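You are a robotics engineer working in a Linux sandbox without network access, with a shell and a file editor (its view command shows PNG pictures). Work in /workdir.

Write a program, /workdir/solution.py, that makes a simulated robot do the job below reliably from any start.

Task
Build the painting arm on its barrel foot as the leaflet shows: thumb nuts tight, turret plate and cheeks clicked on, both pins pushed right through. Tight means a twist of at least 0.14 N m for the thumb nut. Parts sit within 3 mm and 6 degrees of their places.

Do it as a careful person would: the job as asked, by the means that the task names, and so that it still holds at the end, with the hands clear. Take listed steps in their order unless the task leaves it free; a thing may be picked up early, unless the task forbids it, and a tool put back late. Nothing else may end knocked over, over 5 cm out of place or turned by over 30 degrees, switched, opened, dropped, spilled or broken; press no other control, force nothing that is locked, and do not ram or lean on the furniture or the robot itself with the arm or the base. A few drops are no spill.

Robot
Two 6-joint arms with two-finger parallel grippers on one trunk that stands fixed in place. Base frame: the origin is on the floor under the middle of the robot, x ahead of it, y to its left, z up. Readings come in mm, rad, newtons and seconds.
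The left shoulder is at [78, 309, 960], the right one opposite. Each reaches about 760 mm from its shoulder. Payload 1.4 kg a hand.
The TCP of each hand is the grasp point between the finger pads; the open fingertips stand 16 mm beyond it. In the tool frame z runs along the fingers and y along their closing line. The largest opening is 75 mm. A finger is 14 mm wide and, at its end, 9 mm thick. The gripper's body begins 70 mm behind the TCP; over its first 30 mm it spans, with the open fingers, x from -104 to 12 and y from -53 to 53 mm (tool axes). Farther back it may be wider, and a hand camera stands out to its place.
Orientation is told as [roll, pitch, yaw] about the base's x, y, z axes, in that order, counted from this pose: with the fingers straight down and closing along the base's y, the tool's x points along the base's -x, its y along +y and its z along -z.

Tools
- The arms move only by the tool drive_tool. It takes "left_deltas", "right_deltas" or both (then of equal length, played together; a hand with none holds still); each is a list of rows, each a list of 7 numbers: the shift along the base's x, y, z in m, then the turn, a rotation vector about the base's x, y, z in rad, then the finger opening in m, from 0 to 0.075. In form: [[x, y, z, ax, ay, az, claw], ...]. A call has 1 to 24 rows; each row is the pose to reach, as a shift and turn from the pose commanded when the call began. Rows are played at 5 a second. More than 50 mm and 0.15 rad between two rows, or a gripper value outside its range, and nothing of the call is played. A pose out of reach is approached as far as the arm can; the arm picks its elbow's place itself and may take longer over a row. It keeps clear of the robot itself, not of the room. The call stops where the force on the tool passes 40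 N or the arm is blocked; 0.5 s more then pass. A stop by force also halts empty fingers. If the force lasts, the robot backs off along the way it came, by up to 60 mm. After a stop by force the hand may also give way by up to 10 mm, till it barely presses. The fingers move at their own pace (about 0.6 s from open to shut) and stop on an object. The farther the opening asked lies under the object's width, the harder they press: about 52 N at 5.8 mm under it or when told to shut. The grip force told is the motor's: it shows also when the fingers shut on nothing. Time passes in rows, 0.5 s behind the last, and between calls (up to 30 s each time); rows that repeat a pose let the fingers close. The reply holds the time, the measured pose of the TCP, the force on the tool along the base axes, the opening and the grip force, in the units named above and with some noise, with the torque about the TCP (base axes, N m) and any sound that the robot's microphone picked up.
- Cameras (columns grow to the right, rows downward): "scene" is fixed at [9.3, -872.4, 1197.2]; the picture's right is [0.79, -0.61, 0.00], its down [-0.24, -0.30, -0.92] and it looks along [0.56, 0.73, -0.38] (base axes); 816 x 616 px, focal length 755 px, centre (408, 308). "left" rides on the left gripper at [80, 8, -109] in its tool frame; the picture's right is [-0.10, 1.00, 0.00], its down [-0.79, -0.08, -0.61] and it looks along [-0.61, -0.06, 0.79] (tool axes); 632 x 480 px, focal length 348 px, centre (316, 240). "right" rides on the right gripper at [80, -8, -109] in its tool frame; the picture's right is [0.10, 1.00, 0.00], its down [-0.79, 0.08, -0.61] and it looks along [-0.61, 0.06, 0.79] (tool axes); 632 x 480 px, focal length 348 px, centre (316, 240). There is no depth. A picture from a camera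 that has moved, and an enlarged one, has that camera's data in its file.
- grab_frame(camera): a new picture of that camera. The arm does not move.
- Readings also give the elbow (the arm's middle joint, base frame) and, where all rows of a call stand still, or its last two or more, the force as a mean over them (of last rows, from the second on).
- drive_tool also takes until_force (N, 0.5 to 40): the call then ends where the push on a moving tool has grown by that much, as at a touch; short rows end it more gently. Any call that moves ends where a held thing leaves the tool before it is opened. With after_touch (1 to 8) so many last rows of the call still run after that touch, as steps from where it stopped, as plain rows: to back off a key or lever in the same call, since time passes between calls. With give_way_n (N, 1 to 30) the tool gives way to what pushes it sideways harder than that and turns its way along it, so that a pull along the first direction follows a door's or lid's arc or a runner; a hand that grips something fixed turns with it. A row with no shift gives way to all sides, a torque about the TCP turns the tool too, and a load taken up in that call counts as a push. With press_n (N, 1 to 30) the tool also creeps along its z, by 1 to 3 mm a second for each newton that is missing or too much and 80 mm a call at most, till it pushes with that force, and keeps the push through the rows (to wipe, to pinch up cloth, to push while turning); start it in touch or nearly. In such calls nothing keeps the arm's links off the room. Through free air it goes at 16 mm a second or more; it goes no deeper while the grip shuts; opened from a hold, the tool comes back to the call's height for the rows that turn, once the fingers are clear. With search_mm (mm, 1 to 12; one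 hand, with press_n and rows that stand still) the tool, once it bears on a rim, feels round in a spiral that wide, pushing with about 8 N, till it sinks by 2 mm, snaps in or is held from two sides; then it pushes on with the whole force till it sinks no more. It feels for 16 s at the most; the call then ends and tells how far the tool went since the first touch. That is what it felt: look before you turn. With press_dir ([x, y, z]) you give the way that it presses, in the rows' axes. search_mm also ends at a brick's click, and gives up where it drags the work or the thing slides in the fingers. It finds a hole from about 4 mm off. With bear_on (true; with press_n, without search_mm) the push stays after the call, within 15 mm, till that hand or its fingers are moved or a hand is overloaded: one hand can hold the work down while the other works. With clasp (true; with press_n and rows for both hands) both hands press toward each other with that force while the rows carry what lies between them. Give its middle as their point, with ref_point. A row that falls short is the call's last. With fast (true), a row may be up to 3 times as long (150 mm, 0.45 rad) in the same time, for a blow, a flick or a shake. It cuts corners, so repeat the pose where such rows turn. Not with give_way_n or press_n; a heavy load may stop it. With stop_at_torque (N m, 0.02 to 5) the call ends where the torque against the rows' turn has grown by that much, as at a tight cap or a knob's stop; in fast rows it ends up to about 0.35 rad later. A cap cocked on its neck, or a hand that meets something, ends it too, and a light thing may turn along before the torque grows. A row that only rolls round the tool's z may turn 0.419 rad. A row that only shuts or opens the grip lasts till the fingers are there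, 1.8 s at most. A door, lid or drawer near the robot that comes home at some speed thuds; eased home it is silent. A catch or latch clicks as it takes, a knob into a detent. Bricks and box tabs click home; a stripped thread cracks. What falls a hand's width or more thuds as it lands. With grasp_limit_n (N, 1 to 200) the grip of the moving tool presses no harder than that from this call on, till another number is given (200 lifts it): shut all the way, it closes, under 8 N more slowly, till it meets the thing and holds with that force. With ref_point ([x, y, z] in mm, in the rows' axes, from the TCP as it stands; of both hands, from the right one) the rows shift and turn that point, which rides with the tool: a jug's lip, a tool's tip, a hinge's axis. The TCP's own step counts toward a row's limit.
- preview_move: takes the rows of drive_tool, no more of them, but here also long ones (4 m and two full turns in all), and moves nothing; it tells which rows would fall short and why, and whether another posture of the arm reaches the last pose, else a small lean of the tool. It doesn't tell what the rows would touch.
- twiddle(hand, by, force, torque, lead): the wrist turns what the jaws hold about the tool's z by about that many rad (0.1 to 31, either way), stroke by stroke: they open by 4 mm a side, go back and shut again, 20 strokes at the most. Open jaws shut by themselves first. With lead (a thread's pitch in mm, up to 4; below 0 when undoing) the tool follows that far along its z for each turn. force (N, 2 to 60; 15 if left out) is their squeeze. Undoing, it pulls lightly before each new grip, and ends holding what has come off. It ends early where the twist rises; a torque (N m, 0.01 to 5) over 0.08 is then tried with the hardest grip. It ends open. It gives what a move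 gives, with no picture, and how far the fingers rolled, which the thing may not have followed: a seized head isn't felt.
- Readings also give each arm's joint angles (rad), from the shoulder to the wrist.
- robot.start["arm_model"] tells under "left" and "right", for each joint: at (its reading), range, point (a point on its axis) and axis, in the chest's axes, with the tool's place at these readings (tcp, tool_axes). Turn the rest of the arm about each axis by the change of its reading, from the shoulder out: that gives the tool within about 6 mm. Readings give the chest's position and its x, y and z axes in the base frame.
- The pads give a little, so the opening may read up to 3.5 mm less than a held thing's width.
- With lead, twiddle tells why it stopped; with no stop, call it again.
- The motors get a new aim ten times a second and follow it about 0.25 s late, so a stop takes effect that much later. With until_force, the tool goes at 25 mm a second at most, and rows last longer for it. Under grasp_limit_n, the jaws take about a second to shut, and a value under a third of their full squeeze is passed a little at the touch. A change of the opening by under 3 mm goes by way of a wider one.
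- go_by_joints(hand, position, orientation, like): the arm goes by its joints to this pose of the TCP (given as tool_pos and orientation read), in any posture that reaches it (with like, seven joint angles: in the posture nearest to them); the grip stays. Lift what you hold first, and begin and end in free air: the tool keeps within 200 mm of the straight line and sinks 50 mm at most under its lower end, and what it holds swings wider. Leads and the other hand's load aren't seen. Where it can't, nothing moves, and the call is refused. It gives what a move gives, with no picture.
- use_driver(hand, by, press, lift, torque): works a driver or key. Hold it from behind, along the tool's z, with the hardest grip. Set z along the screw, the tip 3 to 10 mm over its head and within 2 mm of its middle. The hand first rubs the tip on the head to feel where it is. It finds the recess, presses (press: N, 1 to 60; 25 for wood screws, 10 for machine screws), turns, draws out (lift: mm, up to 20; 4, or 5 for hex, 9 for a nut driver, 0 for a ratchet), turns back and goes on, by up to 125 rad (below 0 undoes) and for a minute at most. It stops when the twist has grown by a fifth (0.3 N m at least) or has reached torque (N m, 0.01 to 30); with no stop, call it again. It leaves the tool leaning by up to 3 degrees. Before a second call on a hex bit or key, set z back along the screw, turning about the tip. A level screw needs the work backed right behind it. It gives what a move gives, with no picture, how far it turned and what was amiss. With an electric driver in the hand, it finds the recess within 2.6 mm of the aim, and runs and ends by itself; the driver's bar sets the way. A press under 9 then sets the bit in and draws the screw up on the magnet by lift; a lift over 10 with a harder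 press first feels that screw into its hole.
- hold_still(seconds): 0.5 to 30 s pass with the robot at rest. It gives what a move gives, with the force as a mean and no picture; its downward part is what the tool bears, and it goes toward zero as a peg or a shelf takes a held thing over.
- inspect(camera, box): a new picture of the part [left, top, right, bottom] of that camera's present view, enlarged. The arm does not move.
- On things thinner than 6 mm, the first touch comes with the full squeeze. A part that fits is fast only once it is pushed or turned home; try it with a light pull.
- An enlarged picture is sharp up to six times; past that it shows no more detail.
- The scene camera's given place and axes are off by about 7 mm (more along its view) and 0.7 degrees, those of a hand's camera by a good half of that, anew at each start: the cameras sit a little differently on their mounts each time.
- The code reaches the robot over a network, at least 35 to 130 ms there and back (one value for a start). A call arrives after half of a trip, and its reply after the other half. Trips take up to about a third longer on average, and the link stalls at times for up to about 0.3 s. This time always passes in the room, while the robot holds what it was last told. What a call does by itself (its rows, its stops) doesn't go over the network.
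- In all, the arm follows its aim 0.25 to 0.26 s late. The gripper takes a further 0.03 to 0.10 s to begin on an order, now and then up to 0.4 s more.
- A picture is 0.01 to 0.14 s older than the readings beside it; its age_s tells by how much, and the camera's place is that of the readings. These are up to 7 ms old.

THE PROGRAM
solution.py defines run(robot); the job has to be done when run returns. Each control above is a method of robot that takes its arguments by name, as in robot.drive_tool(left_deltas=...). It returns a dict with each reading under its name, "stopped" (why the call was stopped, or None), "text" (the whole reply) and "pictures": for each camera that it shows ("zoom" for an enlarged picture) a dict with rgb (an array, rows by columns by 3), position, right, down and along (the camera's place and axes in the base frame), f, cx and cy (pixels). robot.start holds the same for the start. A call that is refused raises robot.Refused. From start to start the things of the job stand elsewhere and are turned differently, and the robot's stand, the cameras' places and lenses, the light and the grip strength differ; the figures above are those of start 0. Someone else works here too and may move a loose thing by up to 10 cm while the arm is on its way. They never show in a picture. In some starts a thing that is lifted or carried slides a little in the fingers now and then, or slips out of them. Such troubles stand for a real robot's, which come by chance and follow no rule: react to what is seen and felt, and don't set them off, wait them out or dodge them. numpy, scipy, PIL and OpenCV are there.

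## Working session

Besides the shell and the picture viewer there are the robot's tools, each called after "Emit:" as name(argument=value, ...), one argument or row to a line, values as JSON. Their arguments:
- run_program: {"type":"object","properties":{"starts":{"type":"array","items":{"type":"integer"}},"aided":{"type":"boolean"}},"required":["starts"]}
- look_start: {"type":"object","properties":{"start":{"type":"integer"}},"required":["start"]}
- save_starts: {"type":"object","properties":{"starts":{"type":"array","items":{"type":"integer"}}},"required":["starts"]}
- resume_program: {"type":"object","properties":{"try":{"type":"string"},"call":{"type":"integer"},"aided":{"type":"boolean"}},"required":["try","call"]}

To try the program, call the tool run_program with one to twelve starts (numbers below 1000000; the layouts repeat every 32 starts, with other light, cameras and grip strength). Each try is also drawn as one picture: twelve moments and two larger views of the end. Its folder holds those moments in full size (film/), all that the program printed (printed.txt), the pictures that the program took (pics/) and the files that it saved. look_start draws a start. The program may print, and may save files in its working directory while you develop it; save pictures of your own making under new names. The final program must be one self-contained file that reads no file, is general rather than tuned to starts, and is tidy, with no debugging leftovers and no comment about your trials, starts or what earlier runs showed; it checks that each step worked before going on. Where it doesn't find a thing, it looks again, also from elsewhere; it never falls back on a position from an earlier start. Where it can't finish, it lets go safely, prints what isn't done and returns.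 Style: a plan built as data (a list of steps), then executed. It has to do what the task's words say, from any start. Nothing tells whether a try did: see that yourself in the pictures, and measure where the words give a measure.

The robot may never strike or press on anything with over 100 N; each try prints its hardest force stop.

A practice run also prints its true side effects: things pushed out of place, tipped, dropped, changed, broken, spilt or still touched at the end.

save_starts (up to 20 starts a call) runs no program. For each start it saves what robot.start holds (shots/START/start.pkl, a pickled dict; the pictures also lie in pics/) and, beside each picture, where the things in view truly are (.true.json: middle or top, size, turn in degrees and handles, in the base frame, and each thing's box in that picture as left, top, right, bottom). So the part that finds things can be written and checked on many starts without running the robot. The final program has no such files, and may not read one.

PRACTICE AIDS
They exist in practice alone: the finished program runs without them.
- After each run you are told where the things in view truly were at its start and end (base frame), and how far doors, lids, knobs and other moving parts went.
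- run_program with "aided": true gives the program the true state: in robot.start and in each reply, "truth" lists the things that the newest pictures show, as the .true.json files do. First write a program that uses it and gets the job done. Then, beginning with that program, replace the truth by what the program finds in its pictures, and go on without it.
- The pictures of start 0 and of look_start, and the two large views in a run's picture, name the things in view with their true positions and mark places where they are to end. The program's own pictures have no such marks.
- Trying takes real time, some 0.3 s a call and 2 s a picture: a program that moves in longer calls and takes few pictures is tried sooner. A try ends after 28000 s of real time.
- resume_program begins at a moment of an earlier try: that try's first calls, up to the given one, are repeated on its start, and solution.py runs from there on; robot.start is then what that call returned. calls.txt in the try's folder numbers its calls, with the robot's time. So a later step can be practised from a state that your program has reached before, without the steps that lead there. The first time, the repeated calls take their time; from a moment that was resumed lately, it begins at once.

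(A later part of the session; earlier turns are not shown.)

```bash
cd /workdir; cat src/00_geom.py src/10_shapes.py src/20_kit.py
```

```text
import contextlib
import copy
import functools
import itertools
from dataclasses import dataclass, field

import cv2
import numpy as np
from scipy import ndimage
from scipy.linalg import block_diag
from scipy.spatial import ConvexHull, cKDTree
from scipy.spatial.transform import Rotation

# ---------------------------------------------------------------- poses (mm, rad)

EX, EY, EZ = np.eye(3)
DEG = np.pi / 180
norm = np.linalg.norm


def vec(*values):
    return np.array(values, float)


def unit(v):
    return np.asarray(v, float) / np.maximum(norm(v, axis=-1, keepdims=True), 1e-9)


def rot(v):
    return cv2.Rodrigues(np.asarray(v, float))[0]


def rotvec(R):
    return Rotation.from_matrix(R).as_rotvec()


def rx(a):
    c, s = np.cos(a), np.sin(a)
    return np.array([[1, 0, 0], [0, c, -s], [0, s, c]])


def ry(a):
    c, s = np.cos(a), np.sin(a)
    return np.array([[c, 0, s], [0, 1, 0], [-s, 0, c]])


def rz(a):
    c, s = np.cos(a), np.sin(a)
    return np.array([[c, -s, 0], [s, c, 0], [0, 0, 1]])


def pose(p=(0, 0, 0), R=None):
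    T = np.eye(4)
    T[:3, 3] = p
    if R is not None:
        T[:3, :3] = R
    return T


def inv(T):
    return pose(-T[:3, :3].T @ T[:3, 3], T[:3, :3].T)


def put(T, points):
    return np.asarray(points, float) @ T[:3, :3].T + T[:3, 3]


def shifted(T, shift):
    T = T.copy()
    T[..., :3, 3] += shift
    return T


def backed(T, distance):
    """Tool poses drawn back along their fingers."""
    return shifted(T, -distance * T[..., :3, 2])


def nudged(T, step, pivot=None):
    """T turned by step[3:] about the pivot (its own origin if none), then shifted by step[:3]."""
    pivot = T[:3, 3] if pivot is None else pivot
    R = rot(step[3:])
    return pose(pivot + R @ (T[:3, 3] - pivot) + step[:3], R @ T[:3, :3])


def gap(A, B):
    """The shift and turn that lead from pose A to pose B."""
    return np.r_[B[:3, 3] - A[:3, 3], rotvec(B[:3, :3] @ A[:3, :3].T)]


def angle(a, b):
    return np.arccos(np.clip(unit(a) @ unit(b), -1, 1))


def aligning(a, b):
    """The least turn that brings direction a onto direction b."""
    return rot(unit(np.cross(a, b)) * angle(a, b))


def spread(shift, turn, R=None):
    """Covariance of a pose from its deviations in mm and degrees, along the axes R."""
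    C = np.diag(np.r_[np.broadcast_to(shift, 3), np.broadcast_to(turn, 3) * DEG] ** 2)
    A = np.kron(np.eye(2), np.eye(3) if R is None else R)
    return A @ C @ A.T


def levered(cov, lever):
    """The covariance of a pose, taken about a point that lies so far from the one it refers to."""
    A = np.block([[np.eye(3), np.cross(np.eye(3), lever).T], [np.zeros((3, 3)), np.eye(3)]])
    return A @ cov @ A.T


# ---------------------------------------------------------------- shapes

def rect(u0, u1, v0, v1):
    return [(u0, v0), (u1, v0), (u1, v1), (u0, v1)]


def circle(u, v, r, n=24, phase=0.0):
    a = phase + np.arange(n) * 2 * np.pi / n
    r = r * 2 / (1 + np.cos(np.pi / n)) if n > 16 else r
    return np.c_[u + r * np.cos(a), v + r * np.sin(a)]


def layer(outline, at, axis=2):
    """A flat outline set across the given axis."""
    return np.insert(np.asarray(outline, float), axis, at, axis=1)


def prism(outline, lo, hi, axis=2):
    return np.r_[layer(outline, lo, axis), layer(outline, hi, axis)]


def box(x0, x1, y0, y1, z0, z1):
    return prism(rect(x0, x1, y0, y1), z0, z1)


def turned(u, v, profile, axis=2, n=24):
    """A round body from (radius, height) pairs."""
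    return np.vstack([layer(circle(u, v, r, n), at, axis) for r, at in profile])


def mark(outline, at, axis=2, side=1, weight=1.0):
    """A line on a flat face: the rim of a hole or a label."""
    return layer(outline, at, axis), side * np.eye(3)[axis], weight


class Solid:
    """A convex body."""

    def __init__(self, points):
        hull = ConvexHull(points)
        self.corners = points[hull.vertices]
        planes = hull.equations[np.unique(hull.equations.round(4) + 0.0, axis=0, return_index=True)[1]]
        self.normals, self.offsets = planes[:, :3], planes[:, 3]
        self.centre = (points.min(0) + points.max(0)) / 2
        self.radius = norm(points - self.centre, axis=1).max()
        self.edges = []
        for i, neighbours in enumerate(hull.neighbors):
            for k, j in enumerate(neighbours):
                n1, n2 = hull.equations[i, :3], hull.equations[j, :3]
                if i < j and n1 @ n2 < 0.99995:
                    self.edges.append((*points[np.delete(hull.simplices[i], k)], n1, n2))

    def distance(self, points):
        """How far the points lie outside, at least (negative inside)."""
        return (points @ self.normals.T + self.offsets).max(-1)

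    def hides(self, eye, points, swell):
        """Which of the lines of sight from the eye to the points pass through it."""
        rays = points - eye
        along = np.clip(rays @ (self.centre - eye) / (rays * rays).sum(1), 0, 1)
        hidden = norm(eye + along[:, None] * rays - self.centre, axis=1) < self.radius + max(swell, 0)
        if hidden.any():
            rate = rays[hidden] @ self.normals.T
            rate[np.abs(rate) < 1e-9] = 1e-9
            t = -(self.normals @ eye + self.offsets - swell) / rate
            enter = np.where(rate < 0, t, 0).max(1).clip(0)
            hidden[hidden] = enter < np.minimum(np.where(rate > 0, t, 1).min(1), 1)
        return hidden


class Shape:
    """Convex bodies and the lines on them, sampled as points along the edges that a camera may see."""

    def __init__(self, bodies, marks=(), step=1.0):
        self.solids = [Solid(np.asarray(b, float)) for b in bodies]
        self.corners = np.vstack([s.corners for s in self.solids])
        self.centre = (self.corners.min(0) + self.corners.max(0)) / 2
        self.radius = norm(self.corners - self.centre, axis=1).max()
        lines = [(*e, k, 1.0) for k, s in enumerate(self.solids) for e in s.edges]
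        lines += [(a, b, n, n, -1, w) for loop, n, w in marks for a, b in zip(loop, np.roll(loop, 1, 0))]
        a, b, n1, n2, owner, weight = (np.array(column) for column in zip(*lines))
        count = np.maximum(np.round(norm(b - a, axis=1) / step), 1).astype(int)
        line = np.repeat(np.arange(len(a)), count)
        share = np.concatenate([(np.arange(n) + 0.5) / n for n in count])
        points = a[line] + share[:, None] * (b - a)[line]
        keep = ~self.seams(points, n1[line], n2[line], owner[line])
        line = line[keep]
        self.points, self.tangents, self.weights = points[keep], unit(b - a)[line], weight[line]
        self.n1, self.n2 = n1[line], n2[line]
        self.smooth = ((n1 * n2).sum(1) > 0.9)[line] & (owner[line] >= 0)
        self.hull = self.corners[ConvexHull(self.corners).vertices]

    def seams(self, points, n1, n2, owner):
        """Which edge points are buried in, or flush with, another of the bodies."""
        def inside(direction):
            found = np.zeros(len(points), bool)
            for k, solid in enumerate(self.solids):
                found |= (solid.distance(points + 0.2 * direction) < 0) & (owner != k)
            return found

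        cos = (n1 * n2).sum(1, keepdims=True)
        t1, t2 = unit(cos * n1 - n2), unit(cos * n2 - n1)
        buried = inside(t1 + 0.4 * n1) & inside(t2 + 0.4 * n2)
        flush = [inside(-t - 0.4 * n) & ~inside(-t + 0.4 * n) for t, n in ((t1, n1), (t2, n2))]
        return (buried | flush[0] | flush[1]) & (owner >= 0)

    def distance(self, points):
        return np.min([solid.distance(points) for solid in self.solids], 0)

    @functools.cache
    def cover(self, step):
        """Points all over its surface, about a step apart."""
        clouds = [self.points]
        for solid in self.solids:
            lows, highs = solid.corners.min(0), solid.corners.max(0)
            ticks = [np.linspace(a, b, int((b - a) / step) + 2) for a, b in zip(lows, highs)]
            lattice = np.stack(np.meshgrid(*ticks), -1).reshape(-1, 3)
            heights = lattice @ solid.normals.T + solid.offsets
            clouds.append(lattice - heights.max(1, keepdims=True) * solid.normals[heights.argmax(1)])
        points = np.vstack(clouds)
        points = points[np.abs(self.distance(points)) < 0.3]
        return np.r_[self.hull, points[np.unique(np.round(points / step), axis=0, return_index=True)[1]]]


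def placed(bodies, swell=-0.06):
    """The convex pieces of (shape, pose) bodies, as obstacles to sight: (solid, pose into its frame, swell)."""
    return [(solid, back, swell) for shape, T in bodies for back in [inv(T)] for solid in shape.solids]


def before(obstacles, eye, centre, radius):
    """Those obstacles that may hide some of a ball from the eye."""
    if not obstacles:
        return []
    backs, middles, radii = (np.array(column) for column in zip(*[(b, s.centre, s.radius) for s, b, _ in obstacles]))
    middles = np.einsum("kji,kj->ki", backs[:, :3, :3], middles - backs[:, :3, 3])
    along = np.clip((middles - eye) @ (centre - eye) / norm(centre - eye) ** 2, 0, 1)
    near = norm(eye + along[:, None] * (centre - eye) - middles, axis=1) < radii + along * radius + 2
    return [o for o in itertools.compress(obstacles, near) if o[0].hides(put(o[1], eye), put(o[1], [centre]), radius)[0]]


def hidden_by(obstacles, eye, points):
    hidden = np.zeros(len(points), bool)
    for solid, back, swell in obstacles:
        hidden |= solid.hides(put(back, eye), put(back, points), swell)
    return hidden


# ---------------------------------------------------------------- the kit
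# Places are in the mat's frame: its origin is on the mat under the barrel's middle, its axes lie as the
# robot's do. Each part's own frame is turned as it is in the finished arm.

RANDOM = np.random.default_rng(0)
MAT_HEIGHT, TABLE, TABLE_EDGE = 752.0, -12.0, -214.0


def mirrored(body, *axes):
    bodies = [np.asarray(body, float)]
    for axis in axes:
        bodies += [b * np.where(np.arange(b.shape[1]) == axis, -1, 1) for b in bodies]
    return bodies


def through(outline, lo, hi, axis=2):
    return [mark(outline, lo, axis, -1), mark(outline, hi, axis, 1)]


def turns(count, axis=EZ):
    return [pose(R=rot(axis * 2 * np.pi * k / count)) for k in range(count)]


def either_way_up(variants, height):
    return variants + [pose((0, 0, height), rx(np.pi)) @ V for V in variants]


def across(axis, width, *points):
    """Grips as (point between the pads, closing axis, width), the better ones first."""
    return [(vec(*p), axis, width, 0.1 * k) for k, p in enumerate(points)]


class Kind:
    """A sort of part: its shape, colour, grips, and the turns that leave it looking the same."""

    def __init__(self, colour, bodies, marks, grips, variants=None, step=1.0, tinted=slice(None)):
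        self.colour, self.grips, self.variants = colour, grips, variants or turns(1)
        self.shape = Shape(bodies, marks, step)
        inside = RANDOM.uniform(self.shape.corners.min(0), self.shape.corners.max(0), (900, 3))
        inside = inside[self.shape.distance(inside) < -0.5][:150]
        in_colour = np.min([solid.distance(inside) for solid in self.shape.solids[tinted]], 0) < 0
        self.tinted, self.untinted = inside[in_colour], inside[~in_colour]
        self.tinted_corners = np.vstack([solid.corners for solid in self.shape.solids[tinted]])
        self.flips = []
        for axis in (0 * EX, EX, EY, EZ):
            flip = nudged(pose(), np.r_[0, 0, 0, np.pi * axis], self.shape.centre)
            if not any(np.allclose((known @ V)[:3, :3], flip[:3, :3]) for known in self.flips for V in self.variants):
                self.flips.append(flip)
        volumes = [ConvexHull(s.corners).volume for s in self.shape.solids]
        self.middle, self.bulk = np.average([s.corners.mean(0) for s in self.shape.solids], 0, volumes), sum(volumes)

    def symmetry(self, T):
        """In how many turns about the vertical it looks the same when it lies so."""
        return sum(angle(T[2, :3], T[2, :3] @ V[:3, :3]) < 0.01 for V in self.variants)

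    def rests(self):
        """The ways it can lie on a level at z = 0, each with the lean that would tip it."""
        hull, rests, downs = ConvexHull(self.shape.corners), [], []
        for plane in np.unique(hull.equations.round(3) + 0.0, axis=0):
            T = pose(R=aligning(plane[:3], -EZ) if plane[2] < 0.999 else rx(np.pi))
            corners = put(T, self.shape.corners) - put(T, self.middle)
            height = -corners[:, 2].min()
            foot = corners[corners[:, 2] < 0.3 - height, :2]
            lean = np.arctan2(-ConvexHull(foot, qhull_options="QJ").equations[:, 2].max(), height)
            if lean > 4 * DEG and not any(angle(V[:3, :3] @ plane[:3], d) < 0.14 for d in downs for V in self.variants):
                downs.append(plane[:3])
                rests.append((shifted(T, height * EZ - put(T, self.middle)), lean))
        return rests


def pin(colour, length):
    head = prism(circle(0, 0, 7.55, 8, np.pi / 8), -12, 0, 0)
    shaft = turned(0, 0, [(3, 0), (3, length - 2.4), (1.4, length)], 0)
    grips = across(EY, 14, (-7, 0, 0), (-9, 0, 0))
    return Kind(colour, [head, shaft], [], grips, turns(8, EX), 0.8, slice(1))


def forearm():
    def bar(*outline):
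        return prism(outline, -3.85, 3.85, 0)

    bodies = [box(-9.85, 9.85, 16.1, 57.7, -16.7, 11.9), bar(*rect(-12.35, 12.35, -11.8, 10.1)),
              bar((12.35, 10.1), (16.1, 10.1), (16.1, -16.7), (13.4, -16.7), (12.35, -15.7)),
              bar((-12.35, 10.1), (-16.9, 10.1), (-51.9, 8.3), (-51.9, -13.1), (-16.9, -16.7), (-13.4, -16.7),
                  (-12.35, -15.7)),
              bar((-51.9, 2.1), (-93.8, 2.1), (-93.8, -8.7), (-51.9, -13.1)),
              bar((-89.85, 2.1), (-77.95, 2.1), (-77.95, 20.5), (-79, 21.6), (-88.8, 21.6), (-89.85, 20.5))]
    marks = through(circle(0, 0, 3.25), -3.85, 3.85, 0) + through(rect(22, 52.2, -8.9, 5.3), -9.85, 9.85, 0)
    grips = (across(EX, 20, (0, 26, 3), (0, 37, 0), (0, 48, 0)) + across(EX, 8, (0, -26, 2), (0, -40, 0))
             + across(EZ, 28.6, (0, 26, -2.4), (0, 37, -2.4), (0, 48, -2.4), (3, 30, -2.4), (-3, 30, -2.4))
             + across(EZ, 22, (0, 0, -0.85)))
    return Kind("red", bodies, marks, grips, tinted=slice(1))


@dataclass(eq=False)
class Part:
    """One part: its pose, the covariance of that, and its pose in the tool's frame while it is held."""
    kind: Kind
    T: np.ndarray
    cov: np.ndarray | None
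    in_hand: np.ndarray | None = None
    clarity: float = 0.0    # how well the fixed camera last showed it there
    handled: bool = False
    stuck: bool = False
    clicked: bool = False

    @property
    def shape(self):
        return self.kind.shape

    @property
    def centre(self):
        return put(self.T, self.shape.centre)


SERVO = Kind(
    "red",
    [box(-9.85, 9.85, -9.9, 29.9, 30.4, 39.1), box(-9.85, 9.85, -16.9, 36.9, 28, 30.4),
     box(-9.85, 9.85, -9.9, 29.9, 0, 28), turned(0, 0, [(5.5, 39.1), (5.5, 50.9)]),
     np.r_[box(-3.85, 3.85, -3.85, 3.85, 50.9, 58.2), layer(rect(-2.65, 2.65, -2.65, 2.65), 59.8)]],
    through(rect(-5.2, 24.9, 6.6, 20.9), -9.85, 9.85, 0),
    across(EX, 20, (0, 12, 35), (0, 12, 37), (0, 22, 35), (0, 0, 35), (0, 10, 24)) + across(EY, 40, (0, 10, 18)),
    tinted=slice(2))
BATTERY = Kind(
    "orange", [box(-13, 13, -8.45, 8.45, 0, 45.9), *mirrored(turned(6.4, 0, [(2.95, 45.9), (2.95, 48.3)]), 0)],
    [mark(rect(-10, 10, 23.3, 35), s * 8.45, 1, s, 0.4) for s in (1, -1)],
    across(EX, 26, (0, 0, 36), (0, 0, 40), (0, 0, 28)) + across(EY, 17, (0, 0, 36), (0, 0, 40), (0, 0, 28)),
    turns(2), tinted=slice(1))
SPACER = Kind("white", [turned(0, 0, [(7.45, 0), (7.45, 11.9)])], through(circle(0, 0, 3.35), 0, 11.9),
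              across(EY, 15, (0, 0, 6), (0, 0, 8)), either_way_up(turns(24), 11.9), 0.7)
BRIDGE = Kind(
    "white", [prism(np.vstack(mirrored([(52.95, 11.9), (45, 19.9)], 0, 1)), 0, 4.9)],
    [m for x, r in ((-42, 3.6), (0, 6.4), (42, 3.6)) for m in through(circle(x, 0, r), 0, 4.9)],
    across(EY, 40, *[(s * x, 0, z) for x in (23, 28, 34) for z in (2.5, 5) for s in (1, -1)]),
    either_way_up(turns(2), 4.9))
NUT = Kind("brass", [turned(0, 0, [(9.65, 3), (9.65, 13)]), turned(0, 0, [(7.5, 0), (7.5, 3)])],
           through(circle(0, 0, 3.35), 0, 13), across(EY, 19.5, (0, 0, 8), (0, 0, 10)), turns(24), 0.8)
RING = Kind("green", [turned(0, 0, [(21.9, 0), (21.9, 5.9)], n=32)], through(circle(0, 0, 6.05), 0, 5.9),
            across(EY, 44, (0, 0, 3), (0, 0, 4.5)), either_way_up(turns(24), 5.9))
TURRET = Kind(
    "wood",
    [prism(np.vstack(mirrored([(28.5, -9.7), (24.2, -20.15), (16.1, -28.2), (5.7, -32.5), (28.5, 22.6),
                               (24.2, 33.05), (16.1, 41.15), (5.7, 45.5)], 0)), 0, 9.9)],
    [*through(rect(-4.05, 4.05, -4.05, 4.05), 0, 9.9), mark(rect(-8.4, 8.4, 12.1, 36.9), 9.9, weight=0.5),
     *[mark(slot, 9.9, weight=0.5) for slot in mirrored(rect(11.8, 18.4, 12.1, 36.9), 0)]],
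    across(EX, 57, (0, 19, 6), (0, 21, 6), (0, 19, 9), (0, 6, 6))
    + [(vec(0, 6.5, z), rz(side * a * DEG)[:, 0], 57 + 21 * np.sin(a * DEG), a / 45)
       for a in (22.5, 45) for side in (1, -1) for z in (5, 8)])
CHEEK = Kind(
    "dark", [prism(np.vstack(mirrored([(17.95, 9.9), (17.95, 31.9), (8.9, 53.9)], 0)), -2.9, 2.9, 0),
             box(-2.9, 2.9, -12, 12, 0, 9.9)],
    through(circle(0, 41.8, 3.35), -2.9, 2.9, 0),
    across(EY, 36, (0, 0, 23), (0, 0, 27)) + across(EX, 6, (0, 0, 44), (0, 0, 48)), turns(2))
LINK = Kind(
    "dark", [box(-11.8, 11.8, -11.8, 11.8, 6, 88), box(-8, 8, -11.8, 11.8, 0, 6),
             *mirrored(prism([(4.25, 88), (11.8, 88), (11.8, 114), (5.1, 114), (4.25, 113)], -11.8, 11.8, 1), 0)],
    [m for o in (circle(0, 38.2, 3.25), circle(0, 100.2, 3.25), rect(-7.2, 7.2, 56.8, 83.3))
     for m in through(o, -11.8, 11.8, 0)],
    across(EY, 24, (0, 0, 98), (0, 0, 106), (0, 0, 78)) + across(EX, 24, (0, 0, 98), (0, 0, 106), (0, 0, 78)),
    turns(2))
SHOULDER_PIN, ELBOW_PIN, FOREARM = pin("brass", 44), pin("white", 32), forearm()
BLOCK = Kind(
    "wood", [box(-15.95, 15.95, -26.95, 28.95, 0, 21.8)],
    [mark(rect(-12.1, 12.1, 11.6, 24.5), 21.8), *through(rect(-4.2, 4.2, -6.2, 6.2), 0, 21.8),
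     *through(circle(0, -18, 4.2), 0, 21.8)],
    across(EX, 32, (0, 0, 12), (0, 0, 16), (0, -12, 13), (0, 12, 13), (0, 0, 7))
    + across(EY, 56, (0, 1, 15), (0, 1, 11), (5, 1, 13), (-5, 1, 13), (10, 1, 13), (-10, 1, 13))
    + across(EZ, 22, (0, -9, 11), (8, -9, 11), (-8, -9, 11)))
WRIST_SERVO = Kind(
    "blue", [box(-11.35, 11.35, -6, 6, 0, 22.4), box(-15.8, 15.8, -6, 6, 16, 18.2),
             turned(5.55, 0, [(5.8, 22.4), (5.8, 26.5)]), turned(5.55, 0, [(2.4, 26.5), (2.4, 29.9)])],
    [], across(EY, 12, (1, 0, 20), (1, 0, 22), (0, 0, 14)) + across(EX, 22.7, (0, 0, 9), (0, 0, 6)),
    step=0.7, tinted=slice(3))
BRUSH = Kind("pink", [turned(0, 0, [(6.45, 0), (6.45, 21.9)]), turned(0, 0, [(3.5, 0), (3.5, -60), (1, -68)])], [],
             across(EY, 13, (0, 0, 12), (0, 0, 15)), turns(24), tinted=slice(1))

BARREL = Kind(
    "dark",
    [turned(0, 0, zip((54, 57.4, 59.5, 59, 55.7), np.linspace(6, 46, 5)), n=64),
     *mirrored(turned(42, 0, [(2.95, 46), (2.95, 74.5), (2, 76.2)]), 0), box(-62, 62, -62, 62, 0, 5.9)],
    [mark(rect(-11.55, 11.55, -11.5, 31.5), 46), mark(rect(-14.5, 14.5, -43.4, -23.8), 46)], [], step=1.5)
MAT = Shape(
    [box(-179.8, 119.8, -359.8, 319.8, TABLE, 0), *mirrored(box(46.6, 70.2, 62.3, 70.2, 0, 7.8), 0, 1),
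     *mirrored(box(62.3, 70.2, 46.6, 62.3, 0, 7.8), 0, 1), box(61.6, 98.4, -338.4, -301.6, 0, 19.6),
     box(-91.4, -68.6, -321.4, -298.6, 0, 69.8), box(67.1, 92.9, -159.7, -126.1, 0, 5.6),
     box(67.1, 92.9, -254, -246, 0, 12.3), *[box(x - 9.5, x + 9.5, 261.4, 298.6, 0, 10.5) for x in (-5, 70)]],
    step=2.5)
STANDS = Shape(
    [box(-140, -132, y - 4, y + 4, 0, 8) for y in (-130, -190)]
    + [box(-98, -90, -137, -123, 0, 15), box(-110, -102, -197, -183, 0, 15), box(-65, -5, 115, 135, 0, 8),
       box(-42, -18, 193, 217, 0, 8), box(52, 88, 160, 214, 0, 8)], step=2.5)
CLOTH = Shape([np.r_[layer(rect(160, 420, 280, 580), TABLE), layer(rect(200, 380, 350, 540), 130)]], step=12)
LEAFLET = Shape([prism([(0, TABLE), (105, 250), (260, 250), (260, TABLE)], -520, 280, 1)], step=50)
```

View /workdir/view/leaf_r.png

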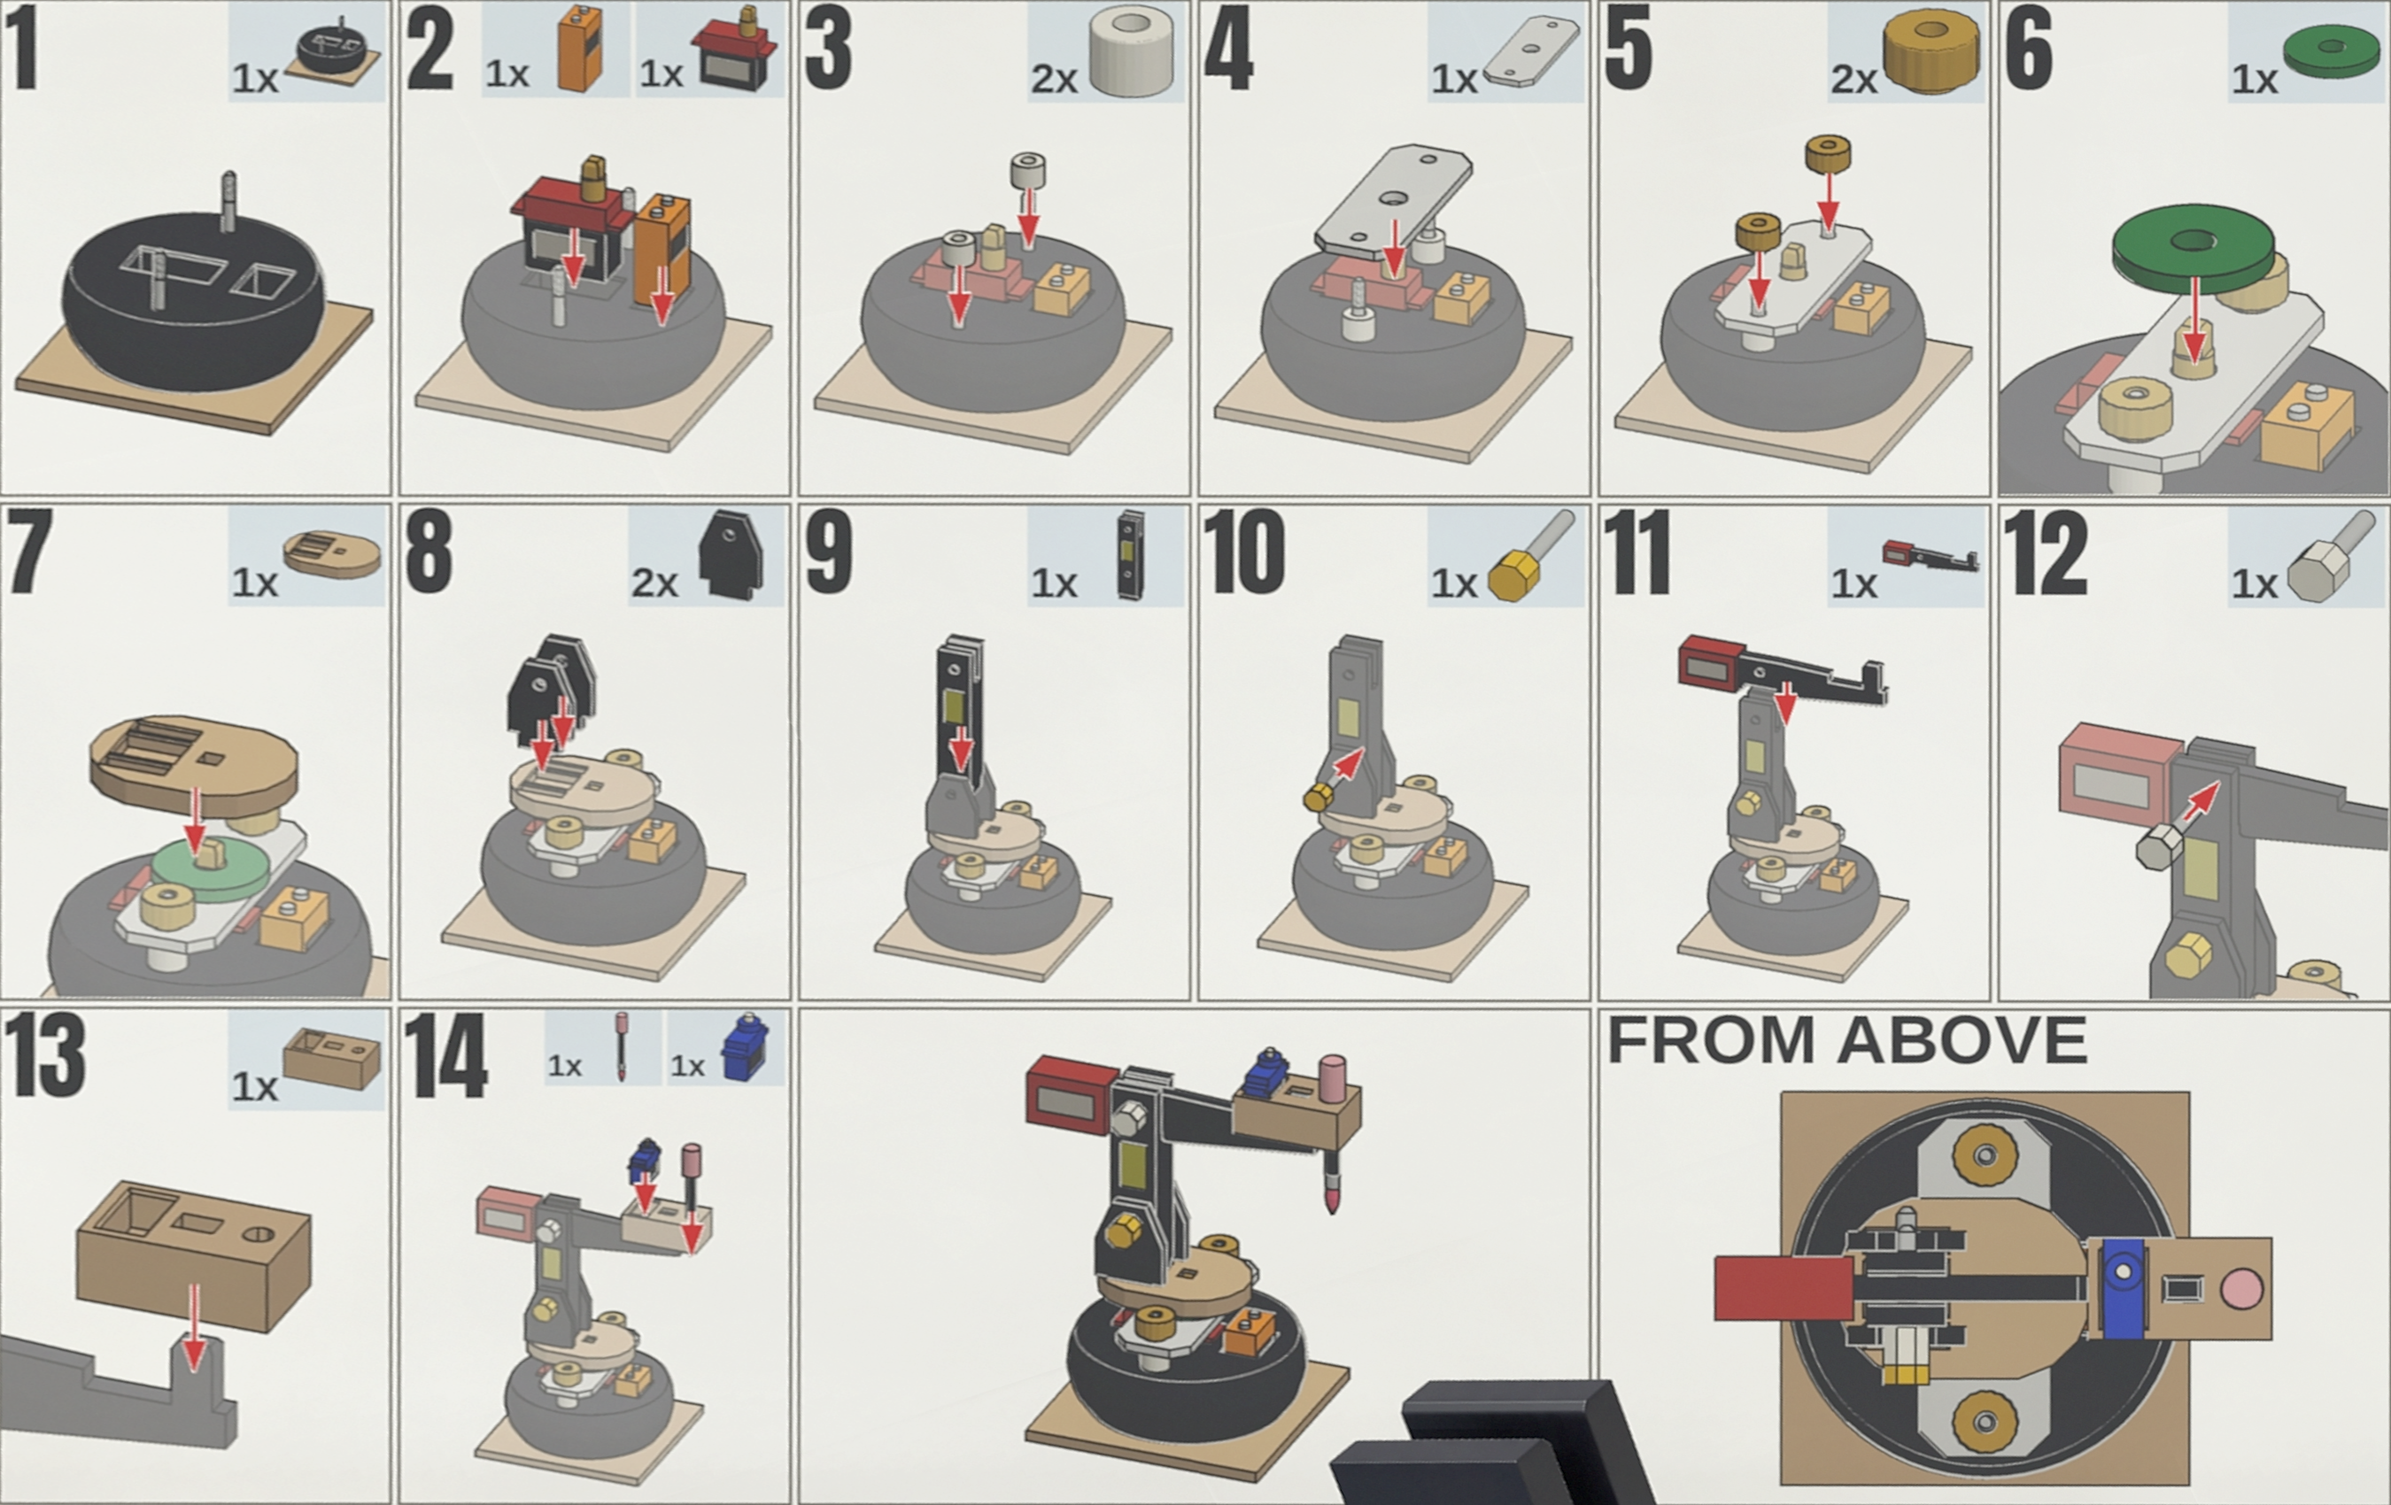

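```bash
cd /workdir; cat src/25_arm.py src/30_vision.py
```

```text
# ---------------------------------------------------------------- the arms

SIDES = {"right": 1, "left": -1}
DOWN = np.diag([-1.0, 1, -1])
LOW = vec(-2.583, -1.536, 0.035, -1.536, 0.035, -2.059)
HIGH = vec(3.019, 2.059, 3.054, 1.536, 3.107, 2.059)
UPRIGHT, PARKED = vec(0, 0.7, 1.1, 1.3, np.pi / 2, 0), vec(-0.45, -0.15, 1.3, 1.2, np.pi / 2, 0)
WRIST_TO_TCP = vec(44, 0, 166.3)
WIDEST = 75.0
FINGER_SECTIONS = [(16, -5.1, 0, 2.95), (1, -18.3, 0, 5.3), (-14, -32.3, 1, 8.4), (-29, -44.8, 1.75, 15.2),
                   (-42, -62.8, 3.1, 20.1), (-49, -96, 3, 24), (-62, -96, 3, 25)]


def finger(side):
    """One finger with its pad at y = 0."""
    layers = [layer(rect(back, 6.1, side * inner, side * outer), z) for z, back, inner, outer in FINGER_SECTIONS]
    return [np.r_[a, b] for a, b in zip(layers, layers[1:])]


FINGERS = {side: Shape(finger(side)) for side in (1, -1)}
FINGER_STEPS = [(16.3, -7, 8.5), (5.2, -32, 9.7), (-10, -32, 17.5), (-12.7, -53, 17.5), (-33, -81, 23.5), (-47, -96, 26)]
FINGER_BULK = [box(back, 7, 0, outer, z - 24, z) for z, back, outer in FINGER_STEPS]
FINGER_TIP, FINGER_ROOT = Shape(FINGER_BULK[:2], step=2), Shape(FINGER_BULK[2:], step=4)
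PALM = Shape([box(-102, 11, -51, 51, -94, -68), turned(-44, 0, [(29, -92), (29, -192)], n=10),
              box(-94, -70, -18, 18, -112, -92)], step=8)
LENS = Shape([box(73, 104, -22, 22, -137, -106), box(0, 73, -13, 13, -128, -116)], step=8)
LIMBS = [Shape([box(-42, 42, -45, 45, -45, 305)], step=15),
         Shape([np.r_[box(-45, 45, -42, 42, -40, 85), box(200, 282, -42, 42, 22, 96)]], step=15),
         Shape([box(-32, 68, -32, 32, -30, 108)], step=10)]
TRUNK = Shape([box(-62, 152, -425, 425, -167, -104), turned(0, 0, [(112, -104), (112, 500)], n=12),
               *mirrored(turned(60, 300, [(62, -104), (62, 50)], n=10), 1)], step=25)


def off_the_trunk(tools):
    """For tool poses from the chest, whether the robot would let the gripper come that near to its platform."""
    points = np.r_[box(-96, 7, -46, 46, -70, -47), box(-32, 7, -30, 30, -10, 5), box(-60, 7, -38, 38, -33, -13)]
    heights = (points @ tools[:, :3, :3].swapaxes(1, 2) + tools[:, None, :3, 3]) @ TRUNK.solids[0].normals.T
    return norm((heights + TRUNK.solids[0].offsets).clip(0), axis=2).min(1) > 28


def fingers_at(T, opening):
    return [(FINGERS[side], T @ pose((0, side * opening / 2, 0))) for side in (1, -1)]


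def limb_poses(side, q):
    """Upper arm, forearm, wrist and tool for these joint angles, from the chest."""
    A = rz(side * q[0])
    upper = pose(vec(60, -300 * side, 0) + 20 * A[:, 0], A @ ry(q[1]))
    fore = pose(put(upper, (0, 0, 264)), A @ ry(q[1] + q[2] - np.pi / 2))
    W = A @ ry(q[1] + q[2] + q[3] - np.pi)
    wrist = pose(put(fore, (245, 0, 60)) - 74 * W[:, 2], W)
    R = W @ rx(-side * (q[4] - np.pi / 2)) @ rz(-side * q[5]) @ DOWN
    return upper, fore, wrist, pose(wrist[:3, 3] + R @ WRIST_TO_TCP, R)


def joint_axes(side, q):
    """A point on each joint's axis, its direction, and the torque (N m) that the arm's weight puts on it."""
    upper, fore, wrist, tool = limb_poses(side, q)
    points = np.array([(60, -300 * side, 0), upper[:3, 3], fore[:3, 3], put(wrist, (0, 0, 74)), *[wrist[:3, 3]] * 2])
    axes = np.array([side * EZ, *[upper[:3, 1]] * 3, -side * wrist[:3, 0], side * tool[:3, 2]])
    centres = np.r_[(points[1:4] + points[2:5]) / 2, [points[4] + 70 * tool[:3, 2]]]
    borne = vec(1.5, 1.0, 0.5, 0.9) * (vec(1, 2, 3, 5) >= np.arange(6)[:, None])
    levers = (borne[..., None] * (centres - points[:, None])).sum(1)
    return points, axes, 9.81e-3 * (np.cross(levers, -EZ) * axes).sum(1)


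def joints_for(side, T):
    """The joint angles for tool poses (..., 4, 4) from the chest; nan where there are none."""
    R = T[..., :3, :3]
    w = T[..., :3, 3] - R @ WRIST_TO_TCP - (60, -300 * side, 0)
    bearing = np.arctan2(w[..., 1], w[..., 0])
    c, s, U = np.cos(bearing)[..., None], np.sin(bearing)[..., None], R * (-1, 1, -1)
    ahead, left, up = c * U[..., 0, :] + s * U[..., 1, :], c * U[..., 1, :] - s * U[..., 0, :], U[..., 2, :]
    pitch = np.arctan2(ahead[..., 2], up[..., 2])
    front = np.cos(pitch)[..., None] * ahead - np.sin(pitch)[..., None] * up
    r, z = np.hypot(w[..., 0], w[..., 1]) - 20 + 74 * np.sin(pitch), w[..., 2] + 74 * np.cos(pitch)
    forearm_length = np.hypot(245, 60)
    cos = (r * r + z * z - 264 ** 2 - forearm_length ** 2) / (2 * 264 * forearm_length)
    bend = np.where(np.abs(cos) < 0.99, np.arccos(cos.clip(-1, 1)), np.nan)
    shoulder = np.arctan2(r, z) - np.arctan2(forearm_length * np.sin(bend), 264 + forearm_length * cos)
    elbow = bend + np.arctan2(60, 245)
    return np.stack([side * bearing, shoulder, elbow, np.pi + pitch - shoulder - elbow,
                     np.pi / 2 + side * np.arcsin(left[..., 2].clip(-1, 1)),
                     side * np.arctan2(front[..., 1], front[..., 0])], -1)


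def leeway(q):
    """How far the nearest joint is from its end."""
    return np.nan_to_num(np.minimum(q - LOW, HIGH - q).min(-1), nan=-1.0)


class Arm:
    """One arm: where its tool truly is for given joint readings, learned from its camera's pictures.

    The errors are a Kalman filter's state: joint offsets, sag under the arm's weight, the shoulder's place,
    the camera's mount, a local rest that changes slowly with the posture, and the encoders' rounding.
    """
    OFFSET, SAG, BASE, MOUNT, LOCAL, ROUNDING = (slice(k, k + 6) for k in range(0, 36, 6))
    LOCAL_SPREAD, ROUNDING_SPREAD = spread(0.7, 0.12), np.eye(6) * 0.0007 ** 2

    def __init__(self, hand, chest, mount):
        self.hand, self.side, self.chest, self.mount = hand, SIDES[hand], chest, mount
        self.errors = np.zeros(36)
        self.errors[self.SAG] = (0, 0.0008, 0.002, 0.009, 0.025, 0)
        self.cov = block_diag(np.diag((vec(0.6, 0.8, 1.0, 2, 2, 2) * DEG) ** 2),
                              np.diag(vec(0, 0.0006, 0.003, 0.005, 0.01, 0) ** 2), spread((9, 12, 4), 0.5),
                              spread(1.5, 0.4), self.LOCAL_SPREAD, self.ROUNDING_SPREAD)
        self.q = self.aim = None
        self.aim_checks = 0
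        self.opening = self.width = WIDEST
        self.load = None

    def take(self, reply):
        """Takes in the readings of a reply."""
        q = np.delete(reply[self.hand + "_joint angles"], 2)
        self.read = pose(reply[self.hand + "_tool_pos"],
                         Rotation.from_euler("xyz", reply[self.hand + "_orientation"]).as_matrix() @ DOWN)
        self.width = reply[self.hand + "_width"]
        self.force = vec(*reply.get(self.hand + "_mean force", reply[self.hand + "_force"]))
        self.torque = vec(*reply[self.hand + "_wrist_torque"])
        if self.q is not None and (q != self.q).any():
            kept = np.ones(36)
            kept[self.LOCAL], kept[self.ROUNDING] = np.exp(-norm(q - self.q) / 0.5), 0
            self.errors *= kept
            self.cov *= np.outer(kept, kept)
            self.cov[self.LOCAL, self.LOCAL] += (1 - kept[self.LOCAL][0] ** 2) * self.LOCAL_SPREAD
            self.cov[self.ROUNDING, self.ROUNDING] += self.ROUNDING_SPREAD
        self.q = q

    def imagined(self, q, width, load):
        """The same arm at other joint readings, with another load."""
        arm = copy.copy(self)
        arm.q, arm.width, arm.load = q, width, load
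        return arm

    def shoulder(self):
        return put(self.chest, (60, -300 * self.side, 0))

    def forget_aim(self):
        """Takes the commanded pose (from the chest) to be the one that is read."""
        self.aim, self.aim_checks = limb_poses(self.side, self.q)[3], 1

    def check_aim(self):
        """In free air the readings scatter about the commanded pose."""
        self.aim_checks = min(self.aim_checks + 1, 3)
        self.aim = nudged(self.aim, gap(self.aim, limb_poses(self.side, self.q)[3]) / self.aim_checks)

    def aimed(self):
        """The true pose that the tool is commanded to."""
        return self.tool(joints_for(self.side, self.aim))

    def true_angles(self, q):
        e = self.errors
        return q + e[self.OFFSET] + e[self.ROUNDING] * (q is self.q) + e[self.SAG] * joint_axes(self.side, q)[2]

    def base(self):
        return nudged(self.chest, self.errors[self.BASE], self.shoulder())

    def tool(self, q=None):
        """The tool's true pose on the mat for these readings (the present ones if none)."""
        T = self.base() @ limb_poses(self.side, self.true_angles(self.q if q is None else q))[3]
        return nudged(T @ nudged(pose(), self.errors[self.MOUNT]), self.errors[self.LOCAL])

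    def slopes(self, pivot):
        """How the tool's pose, about the pivot, changes with the errors."""
        def rigid(R, about):
            return np.block([[R, np.cross(R.T, pivot - about).T], [np.zeros((3, 3)), R]])

        points, axes, torques = joint_axes(self.side, self.true_angles(self.q))
        base, T = self.base(), self.tool()
        points, axes = put(base, points), axes @ base[:3, :3].T
        J = np.r_[np.cross(axes, pivot - points).T, axes.T]
        return np.c_[J, J * torques, rigid(np.eye(3), points[0]), rigid(T[:3, :3], T[:3, 3]),
                     rigid(np.eye(3), T[:3, 3]), J]

    def camera(self):
        """The camera's pose and its covariance."""
        T = self.tool() @ self.mount
        H = self.slopes(T[:3, 3])
        return T, H @ self.cov @ H.T

    def learn(self, seen, cov):
        """Takes in a measured pose of the camera."""
        before, H = self.errors.copy(), self.slopes(seen[:3, 3])
        gain = self.cov @ H.T @ np.linalg.inv(H @ self.cov @ H.T + cov)
        for _ in range(3):
            self.errors = before + gain @ (gap(self.tool() @ self.mount, seen) + H @ (self.errors - before))
        self.cov = self.cov - gain @ H @ self.cov
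        self.cov = (self.cov + self.cov.T) / 2

    def rough_joints(self, T):
        """Joint readings for many true tool poses, good enough to plan with."""
        return joints_for(self.side, inv(self.base()) @ T) - (self.true_angles(UPRIGHT) - UPRIGHT)

    def joints(self, T):
        """The joint readings at which the tool truly has this pose; nan if there are none."""
        q = self.rough_joints(T)
        for _ in range(2):
            if leeway(q) > -0.5:
                q = q + self.rough_joints(T) - self.rough_joints(self.tool(q))
        return q

    def bodies(self, q=None):
        """The arm as (shape, pose) bodies: two fingers, palm, lens, then the limbs from the wrist back."""
        q = self.q if q is None else q
        T, base = self.tool(q), self.base()
        limbs = [(shape, base @ P) for shape, P in zip(LIMBS, limb_poses(self.side, self.true_angles(q)))]
        return [*fingers_at(T, self.width), (PALM, T), (LENS, T), *limbs[::-1]]

# ---------------------------------------------------------------- pictures and edge fitting

MAT_TINT = vec(-0.08, 0.08)
LIFT = (255 * (np.arange(256) / 255) ** 0.6).astype(np.float32)


def picture_pose(picture):
    u, _, v = np.linalg.svd(np.column_stack([picture["right"], picture["down"], picture["along"]]))
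    return pose(picture["position"], u @ v)


def sample(image, uv):
    uv = np.asarray(uv)
    flat = (uv.reshape(len(uv), -1, 2) - 0.5).astype(np.float32)
    values = cv2.remap(image, flat[..., 0], flat[..., 1], cv2.INTER_LINEAR, borderMode=cv2.BORDER_REPLICATE)
    return values.reshape(uv.shape[:-1] + image.shape[2:])


class View:
    """A picture with its camera's pose, and the bodies that may stand in its way."""

    def __init__(self, picture, T, blockers=()):
        self.rgb, self.T, self.blockers = picture["rgb"], T, list(blockers)
        self.f, self.middle = picture["f"], vec(picture["cx"], picture["cy"])
        self.size = vec(*self.rgb.shape[1::-1])
        self.lifted = cv2.GaussianBlur(LIFT[self.rgb], (0, 0), 0.7)
        self.cast, self.masks = None, {}

    def tint(self):
        """Redness, blueness and brightness, as logarithms."""
        r, g, b = np.moveaxis(np.log(cv2.GaussianBlur(self.rgb.astype(np.float32), (0, 0), 1.2) + 4), 2, 0)
        return np.dstack([r - g, b - g, g])

    def colour_cast(self):
        if self.cast is None:
            tints = sample(self.tint, [self.middle, *self.pixel(GRID[0][self.shows(GRID[0])])])
            likely = tints[(tints[:, 2] > 4.1) & (norm(tints[:, :2] - MAT_TINT, axis=1) < 0.15)]
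            self.cast = np.median(likely[:, :2], 0) - MAT_TINT if len(likely) > 15 else np.zeros(2)
        return self.cast

    def mat(self):
        """Where the picture shows the bare, pale blue mat."""
        redness, blueness = np.moveaxis(self.tint[..., :2] - self.colour_cast() - MAT_TINT, 2, 0)
        bare = (np.abs(blueness - redness - 0.07) < 0.15) & (np.abs(blueness + redness) < 0.1) & (self.tint[..., 2] > 3.9)
        return cv2.erode(bare.astype(np.uint8), np.ones((5, 5)), borderValue=0).astype(np.float32)

    @property
    def eye(self):
        return self.T[:3, 3]

    def depth(self, points):
        return (np.asarray(points) - self.eye) @ self.T[:3, 2]

    def pixel(self, points):
        c = (np.asarray(points, float) - self.eye) @ self.T[:3, :3]
        return self.middle + self.f * c[..., :2] / np.maximum(c[..., 2:], 1.0)

    def ray(self, uv):
        xy = (np.asarray(uv, float) - self.middle) / self.f
        return unit(np.concatenate([xy, np.ones_like(xy[..., :1])], -1) @ self.T[:3, :3].T)

    def on_level(self, uv, z=0.0):
        d = self.ray(uv)
        return self.eye + d * ((z - self.eye[2]) / np.minimum(d[..., 2:], -1e-3))

    def shows(self, points, border=3):
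        uv = self.pixel(points)
        return (self.depth(points) > 20) & (uv > border).all(-1) & (uv < self.size - border).all(-1)

    def slopes(self, points, normals, pivot):
        """How many pixels the points move along the normals for each part of a small shift and turn."""
        c = (points - self.eye) @ self.T[:3, :3]
        g = np.c_[normals, -(normals * c[:, :2]).sum(1) / c[:, 2]] * (self.f / c[:, 2:]) @ self.T[:3, :3].T
        return np.c_[g, np.cross(points - pivot, g)]

    def obstacles(self, bodies, centre, radius):
        """What may hide a ball from this view: pieces of the bodies and of the robot."""
        return before(placed(bodies) + placed(self.blockers, 0.7), self.eye, centre, radius)

    def outline(self, shape, T, obstacles, most=350):
        """The shape's edge points that this view shows: (points, tangents, weights)."""
        to_eye = unit(put(inv(T), self.eye) - shape.points)
        a, b = (to_eye * shape.n1).sum(1), (to_eye * shape.n2).sum(1)
        facing = np.where(shape.smooth, a * b < 0, np.maximum(a, b) > 0.08)
        facing &= np.abs((to_eye * shape.tangents).sum(1)) < 0.96
        index = np.flatnonzero(facing & self.shows(put(T, shape.points), 5))
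        index = index[::max(1, len(index) // (2 * most))]
        index = index[~hidden_by(placed([(shape, T)]) + obstacles, self.eye, put(T, shape.points[index]))]
        index = index[np.linspace(0, len(index) - 1, min(most, len(index))).astype(int)]
        weights = shape.weights[index] * np.where(a[index] * b[index] < 0, 1.0, 0.6)
        return put(T, shape.points[index]), shape.tangents[index] @ T[:3, :3].T, weights


class Probes:
    """Search lines across a model's projected lines, with the likely places of the true line on each."""

    def __init__(self, view, points, tangents, weights, pivot, cov, ridge=False):
        uv = view.pixel(points)
        along = unit(view.pixel(points + 0.1 * tangents) - uv)
        self.normals = np.c_[-along[:, 1], along[:, 0]]
        self.J = view.slopes(points, self.normals, pivot)
        self.weights, self.uv, self.ridge = weights, uv, ridge
        doubt = np.sqrt(((self.J @ cov) * self.J).sum(1))
        self.reach = int(np.clip(2.6 * np.percentile(doubt, 80) + 4, 5, 60))
        across = np.arange(-self.reach, self.reach + 1.0)[:, None] * self.normals[:, None]
        if ridge:
            bases = view.pixel(points[:, None] + np.linspace(-7, 7, 9)[:, None] * tangents[:, None])
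            grey = sample(view.lifted, bases[:, :, None] + across[:, None]).mean((1, 3))
            width = max(1.0, view.f / 650)
            strength = (ndimage.gaussian_filter1d(grey, 0.6 * width) - ndimage.gaussian_filter1d(grey, 2.0 * width)).clip(0)
            level, self.sharpness = strength / (strength + 0.35), 0.25 * width
        else:
            bases = uv[:, None] + np.array([-2.0, 0, 2])[:, None] * along[:, None]
            colour = sample(view.lifted, bases[:, :, None] + across[:, None])
            strength = norm(np.gradient(colour.mean(1), axis=1), axis=-1)
            aslant = norm(colour[:, 2] - colour[:, 0], axis=-1) / 4
            clean = (strength - 1.3 * aslant - 0.5).clip(0)
            level, self.sharpness = clean / (clean + 4.0), 0.6
        before, after = np.roll(strength, 1, 1), np.roll(strength, -1, 1)
        peak = (strength >= before) & (strength > after)
        peak[:, [0, -1]] = False
        self.level = level * peak * np.sqrt(strength / (ndimage.maximum_filter1d(strength, 9, axis=1) + 1e-6))
        bend = np.minimum(before - 2 * strength + after, -1e-6)
        self.places = np.arange(-self.reach, self.reach + 1.0) + (0.5 * (before - after) / bend).clip(-0.5, 0.5)

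    def field(self, blur):
        out = self.level.copy()
        for k in range(1, min(int(2 * blur) + 1, self.reach)):
            fall = np.exp(-0.5 * (k / blur) ** 2)
            out[:, k:] = np.maximum(out[:, k:], fall * self.level[:, :-k])
            out[:, :-k] = np.maximum(out[:, :-k], fall * self.level[:, k:])
        return (out - 0.7 * out.mean(1, keepdims=True)) * self.weights[:, None]

    def scores(self, steps, blur):
        index = np.rint(steps @ self.J.T + self.reach).astype(np.int32).clip(0, 2 * self.reach)
        return self.field(blur).ravel()[index + np.arange(len(self.J)) * (2 * self.reach + 1)].sum(1)

    def nearest(self, step, blur):
        """For each line, the offset of its best match and that match's worth."""
        miss = self.places - (self.J @ step)[:, None]
        worth = self.level / (1 + (miss / blur) ** 2) ** 2
        rows, best = np.arange(len(worth)), worth.argmax(1)
        return self.places[rows, best], worth[rows, best]


class Fit:
    """A fitted pose, its covariance about the pivot, and how well the pictures bear it out (0 to 1)."""

    def __init__(self, T, cov, score=0.0, support=0.0, probes=()):
        self.T, self.cov, self.score, self.support, self.probes = T, cov, score, support, probes

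    def doubt(self):
        """The largest deviation in mm and in degrees."""
        return (np.sqrt(np.linalg.eigvalsh(self.cov[:3, :3])[-1]),
                np.sqrt(np.linalg.eigvalsh(self.cov[3:, 3:])[-1]) / DEG)


def search(probes, offset, prior, cov):
    """The step that best lays the model's lines on the pictures', by narrowing random search."""
    total = sum(p.weights.sum() for p in probes)
    J = np.vstack([p.J for p in probes])
    best, cloud = np.zeros(6), cov
    for count in (1500, 500, 300, 300):
        pixels = np.sqrt(((J @ cloud) * J).sum(1).mean())
        if pixels < 0.8:
            break
        steps = best + RANDOM.standard_normal((count, 6)) @ np.linalg.cholesky(cloud).T
        steps[0] = best
        away = steps + offset
        score = sum(p.scores(steps, max(1.0, pixels / 3)) for p in probes) / total
        order = np.argsort(0.006 * ((away @ prior) * away).sum(1) - score)
        best = steps[order[0]]
        leaders = steps[order[:20]] - best
        cloud = 0.3 * leaders.T @ leaders / 20 + 0.03 * cloud
    return best


def fit_pose(make_probes, T0, cov, pivot, rounds=3):
    """Fits a pose to pictures. The pivot (own frame) is the point that the prior covariance refers to."""
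    prior = np.linalg.inv(cov)
    T, doubt, fit = T0, cov, Fit(T0, cov)
    for k in range(rounds):
        probes = make_probes(T, put(T, pivot), doubt)
        if sum(len(p.J) for p in probes) < 12:
            return Fit(T0, cov)
        offset = gap(T0 @ pose(pivot), T @ pose(pivot))
        step = search(probes, offset, prior, doubt) if k < rounds - 1 else np.zeros(6)
        for blur in (3.0, 2.0, 1.5, 1.2, 1.2):
            H, g, support = prior.copy(), -prior @ offset, 0.0
            for p in probes:
                target, worth = p.nearest(step, blur * (0.7 if p.ridge else 1))
                w = worth * p.weights / p.sharpness ** 2 / 4
                H += (p.J * w[:, None]).T @ p.J
                g += p.J.T @ (w * target)
                support += worth @ p.weights
            step = np.linalg.solve(H, g)
        T = nudged(T, step, put(T, pivot))
        fit = Fit(T, np.linalg.inv(H), support / sum(p.weights.sum() for p in probes), support, probes)
        fit.step = step
        doubt = fit.cov + doubt * (0.15 if k < rounds - 2 else 0.01)
    return fit


def sights_of(views, bodies, centre, radius):
    return [(view, view.obstacles(bodies, centre, radius)) for view in views]


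def fit_shape(shape, T0, cov, sights, rounds=3, most=300):
    """Fits a shape's pose to (view, obstacles) pairs. The covariance is taken about the shape's centre."""
    def make_probes(T, about, doubt):
        outlines = [(view, view.outline(shape, T, obstacles, most)) for view, obstacles in sights]
        return [Probes(view, *lines, about, doubt) for view, lines in outlines if len(lines[0]) > 3]

    return fit_pose(make_probes, T0, cov, shape.centre, rounds)
```

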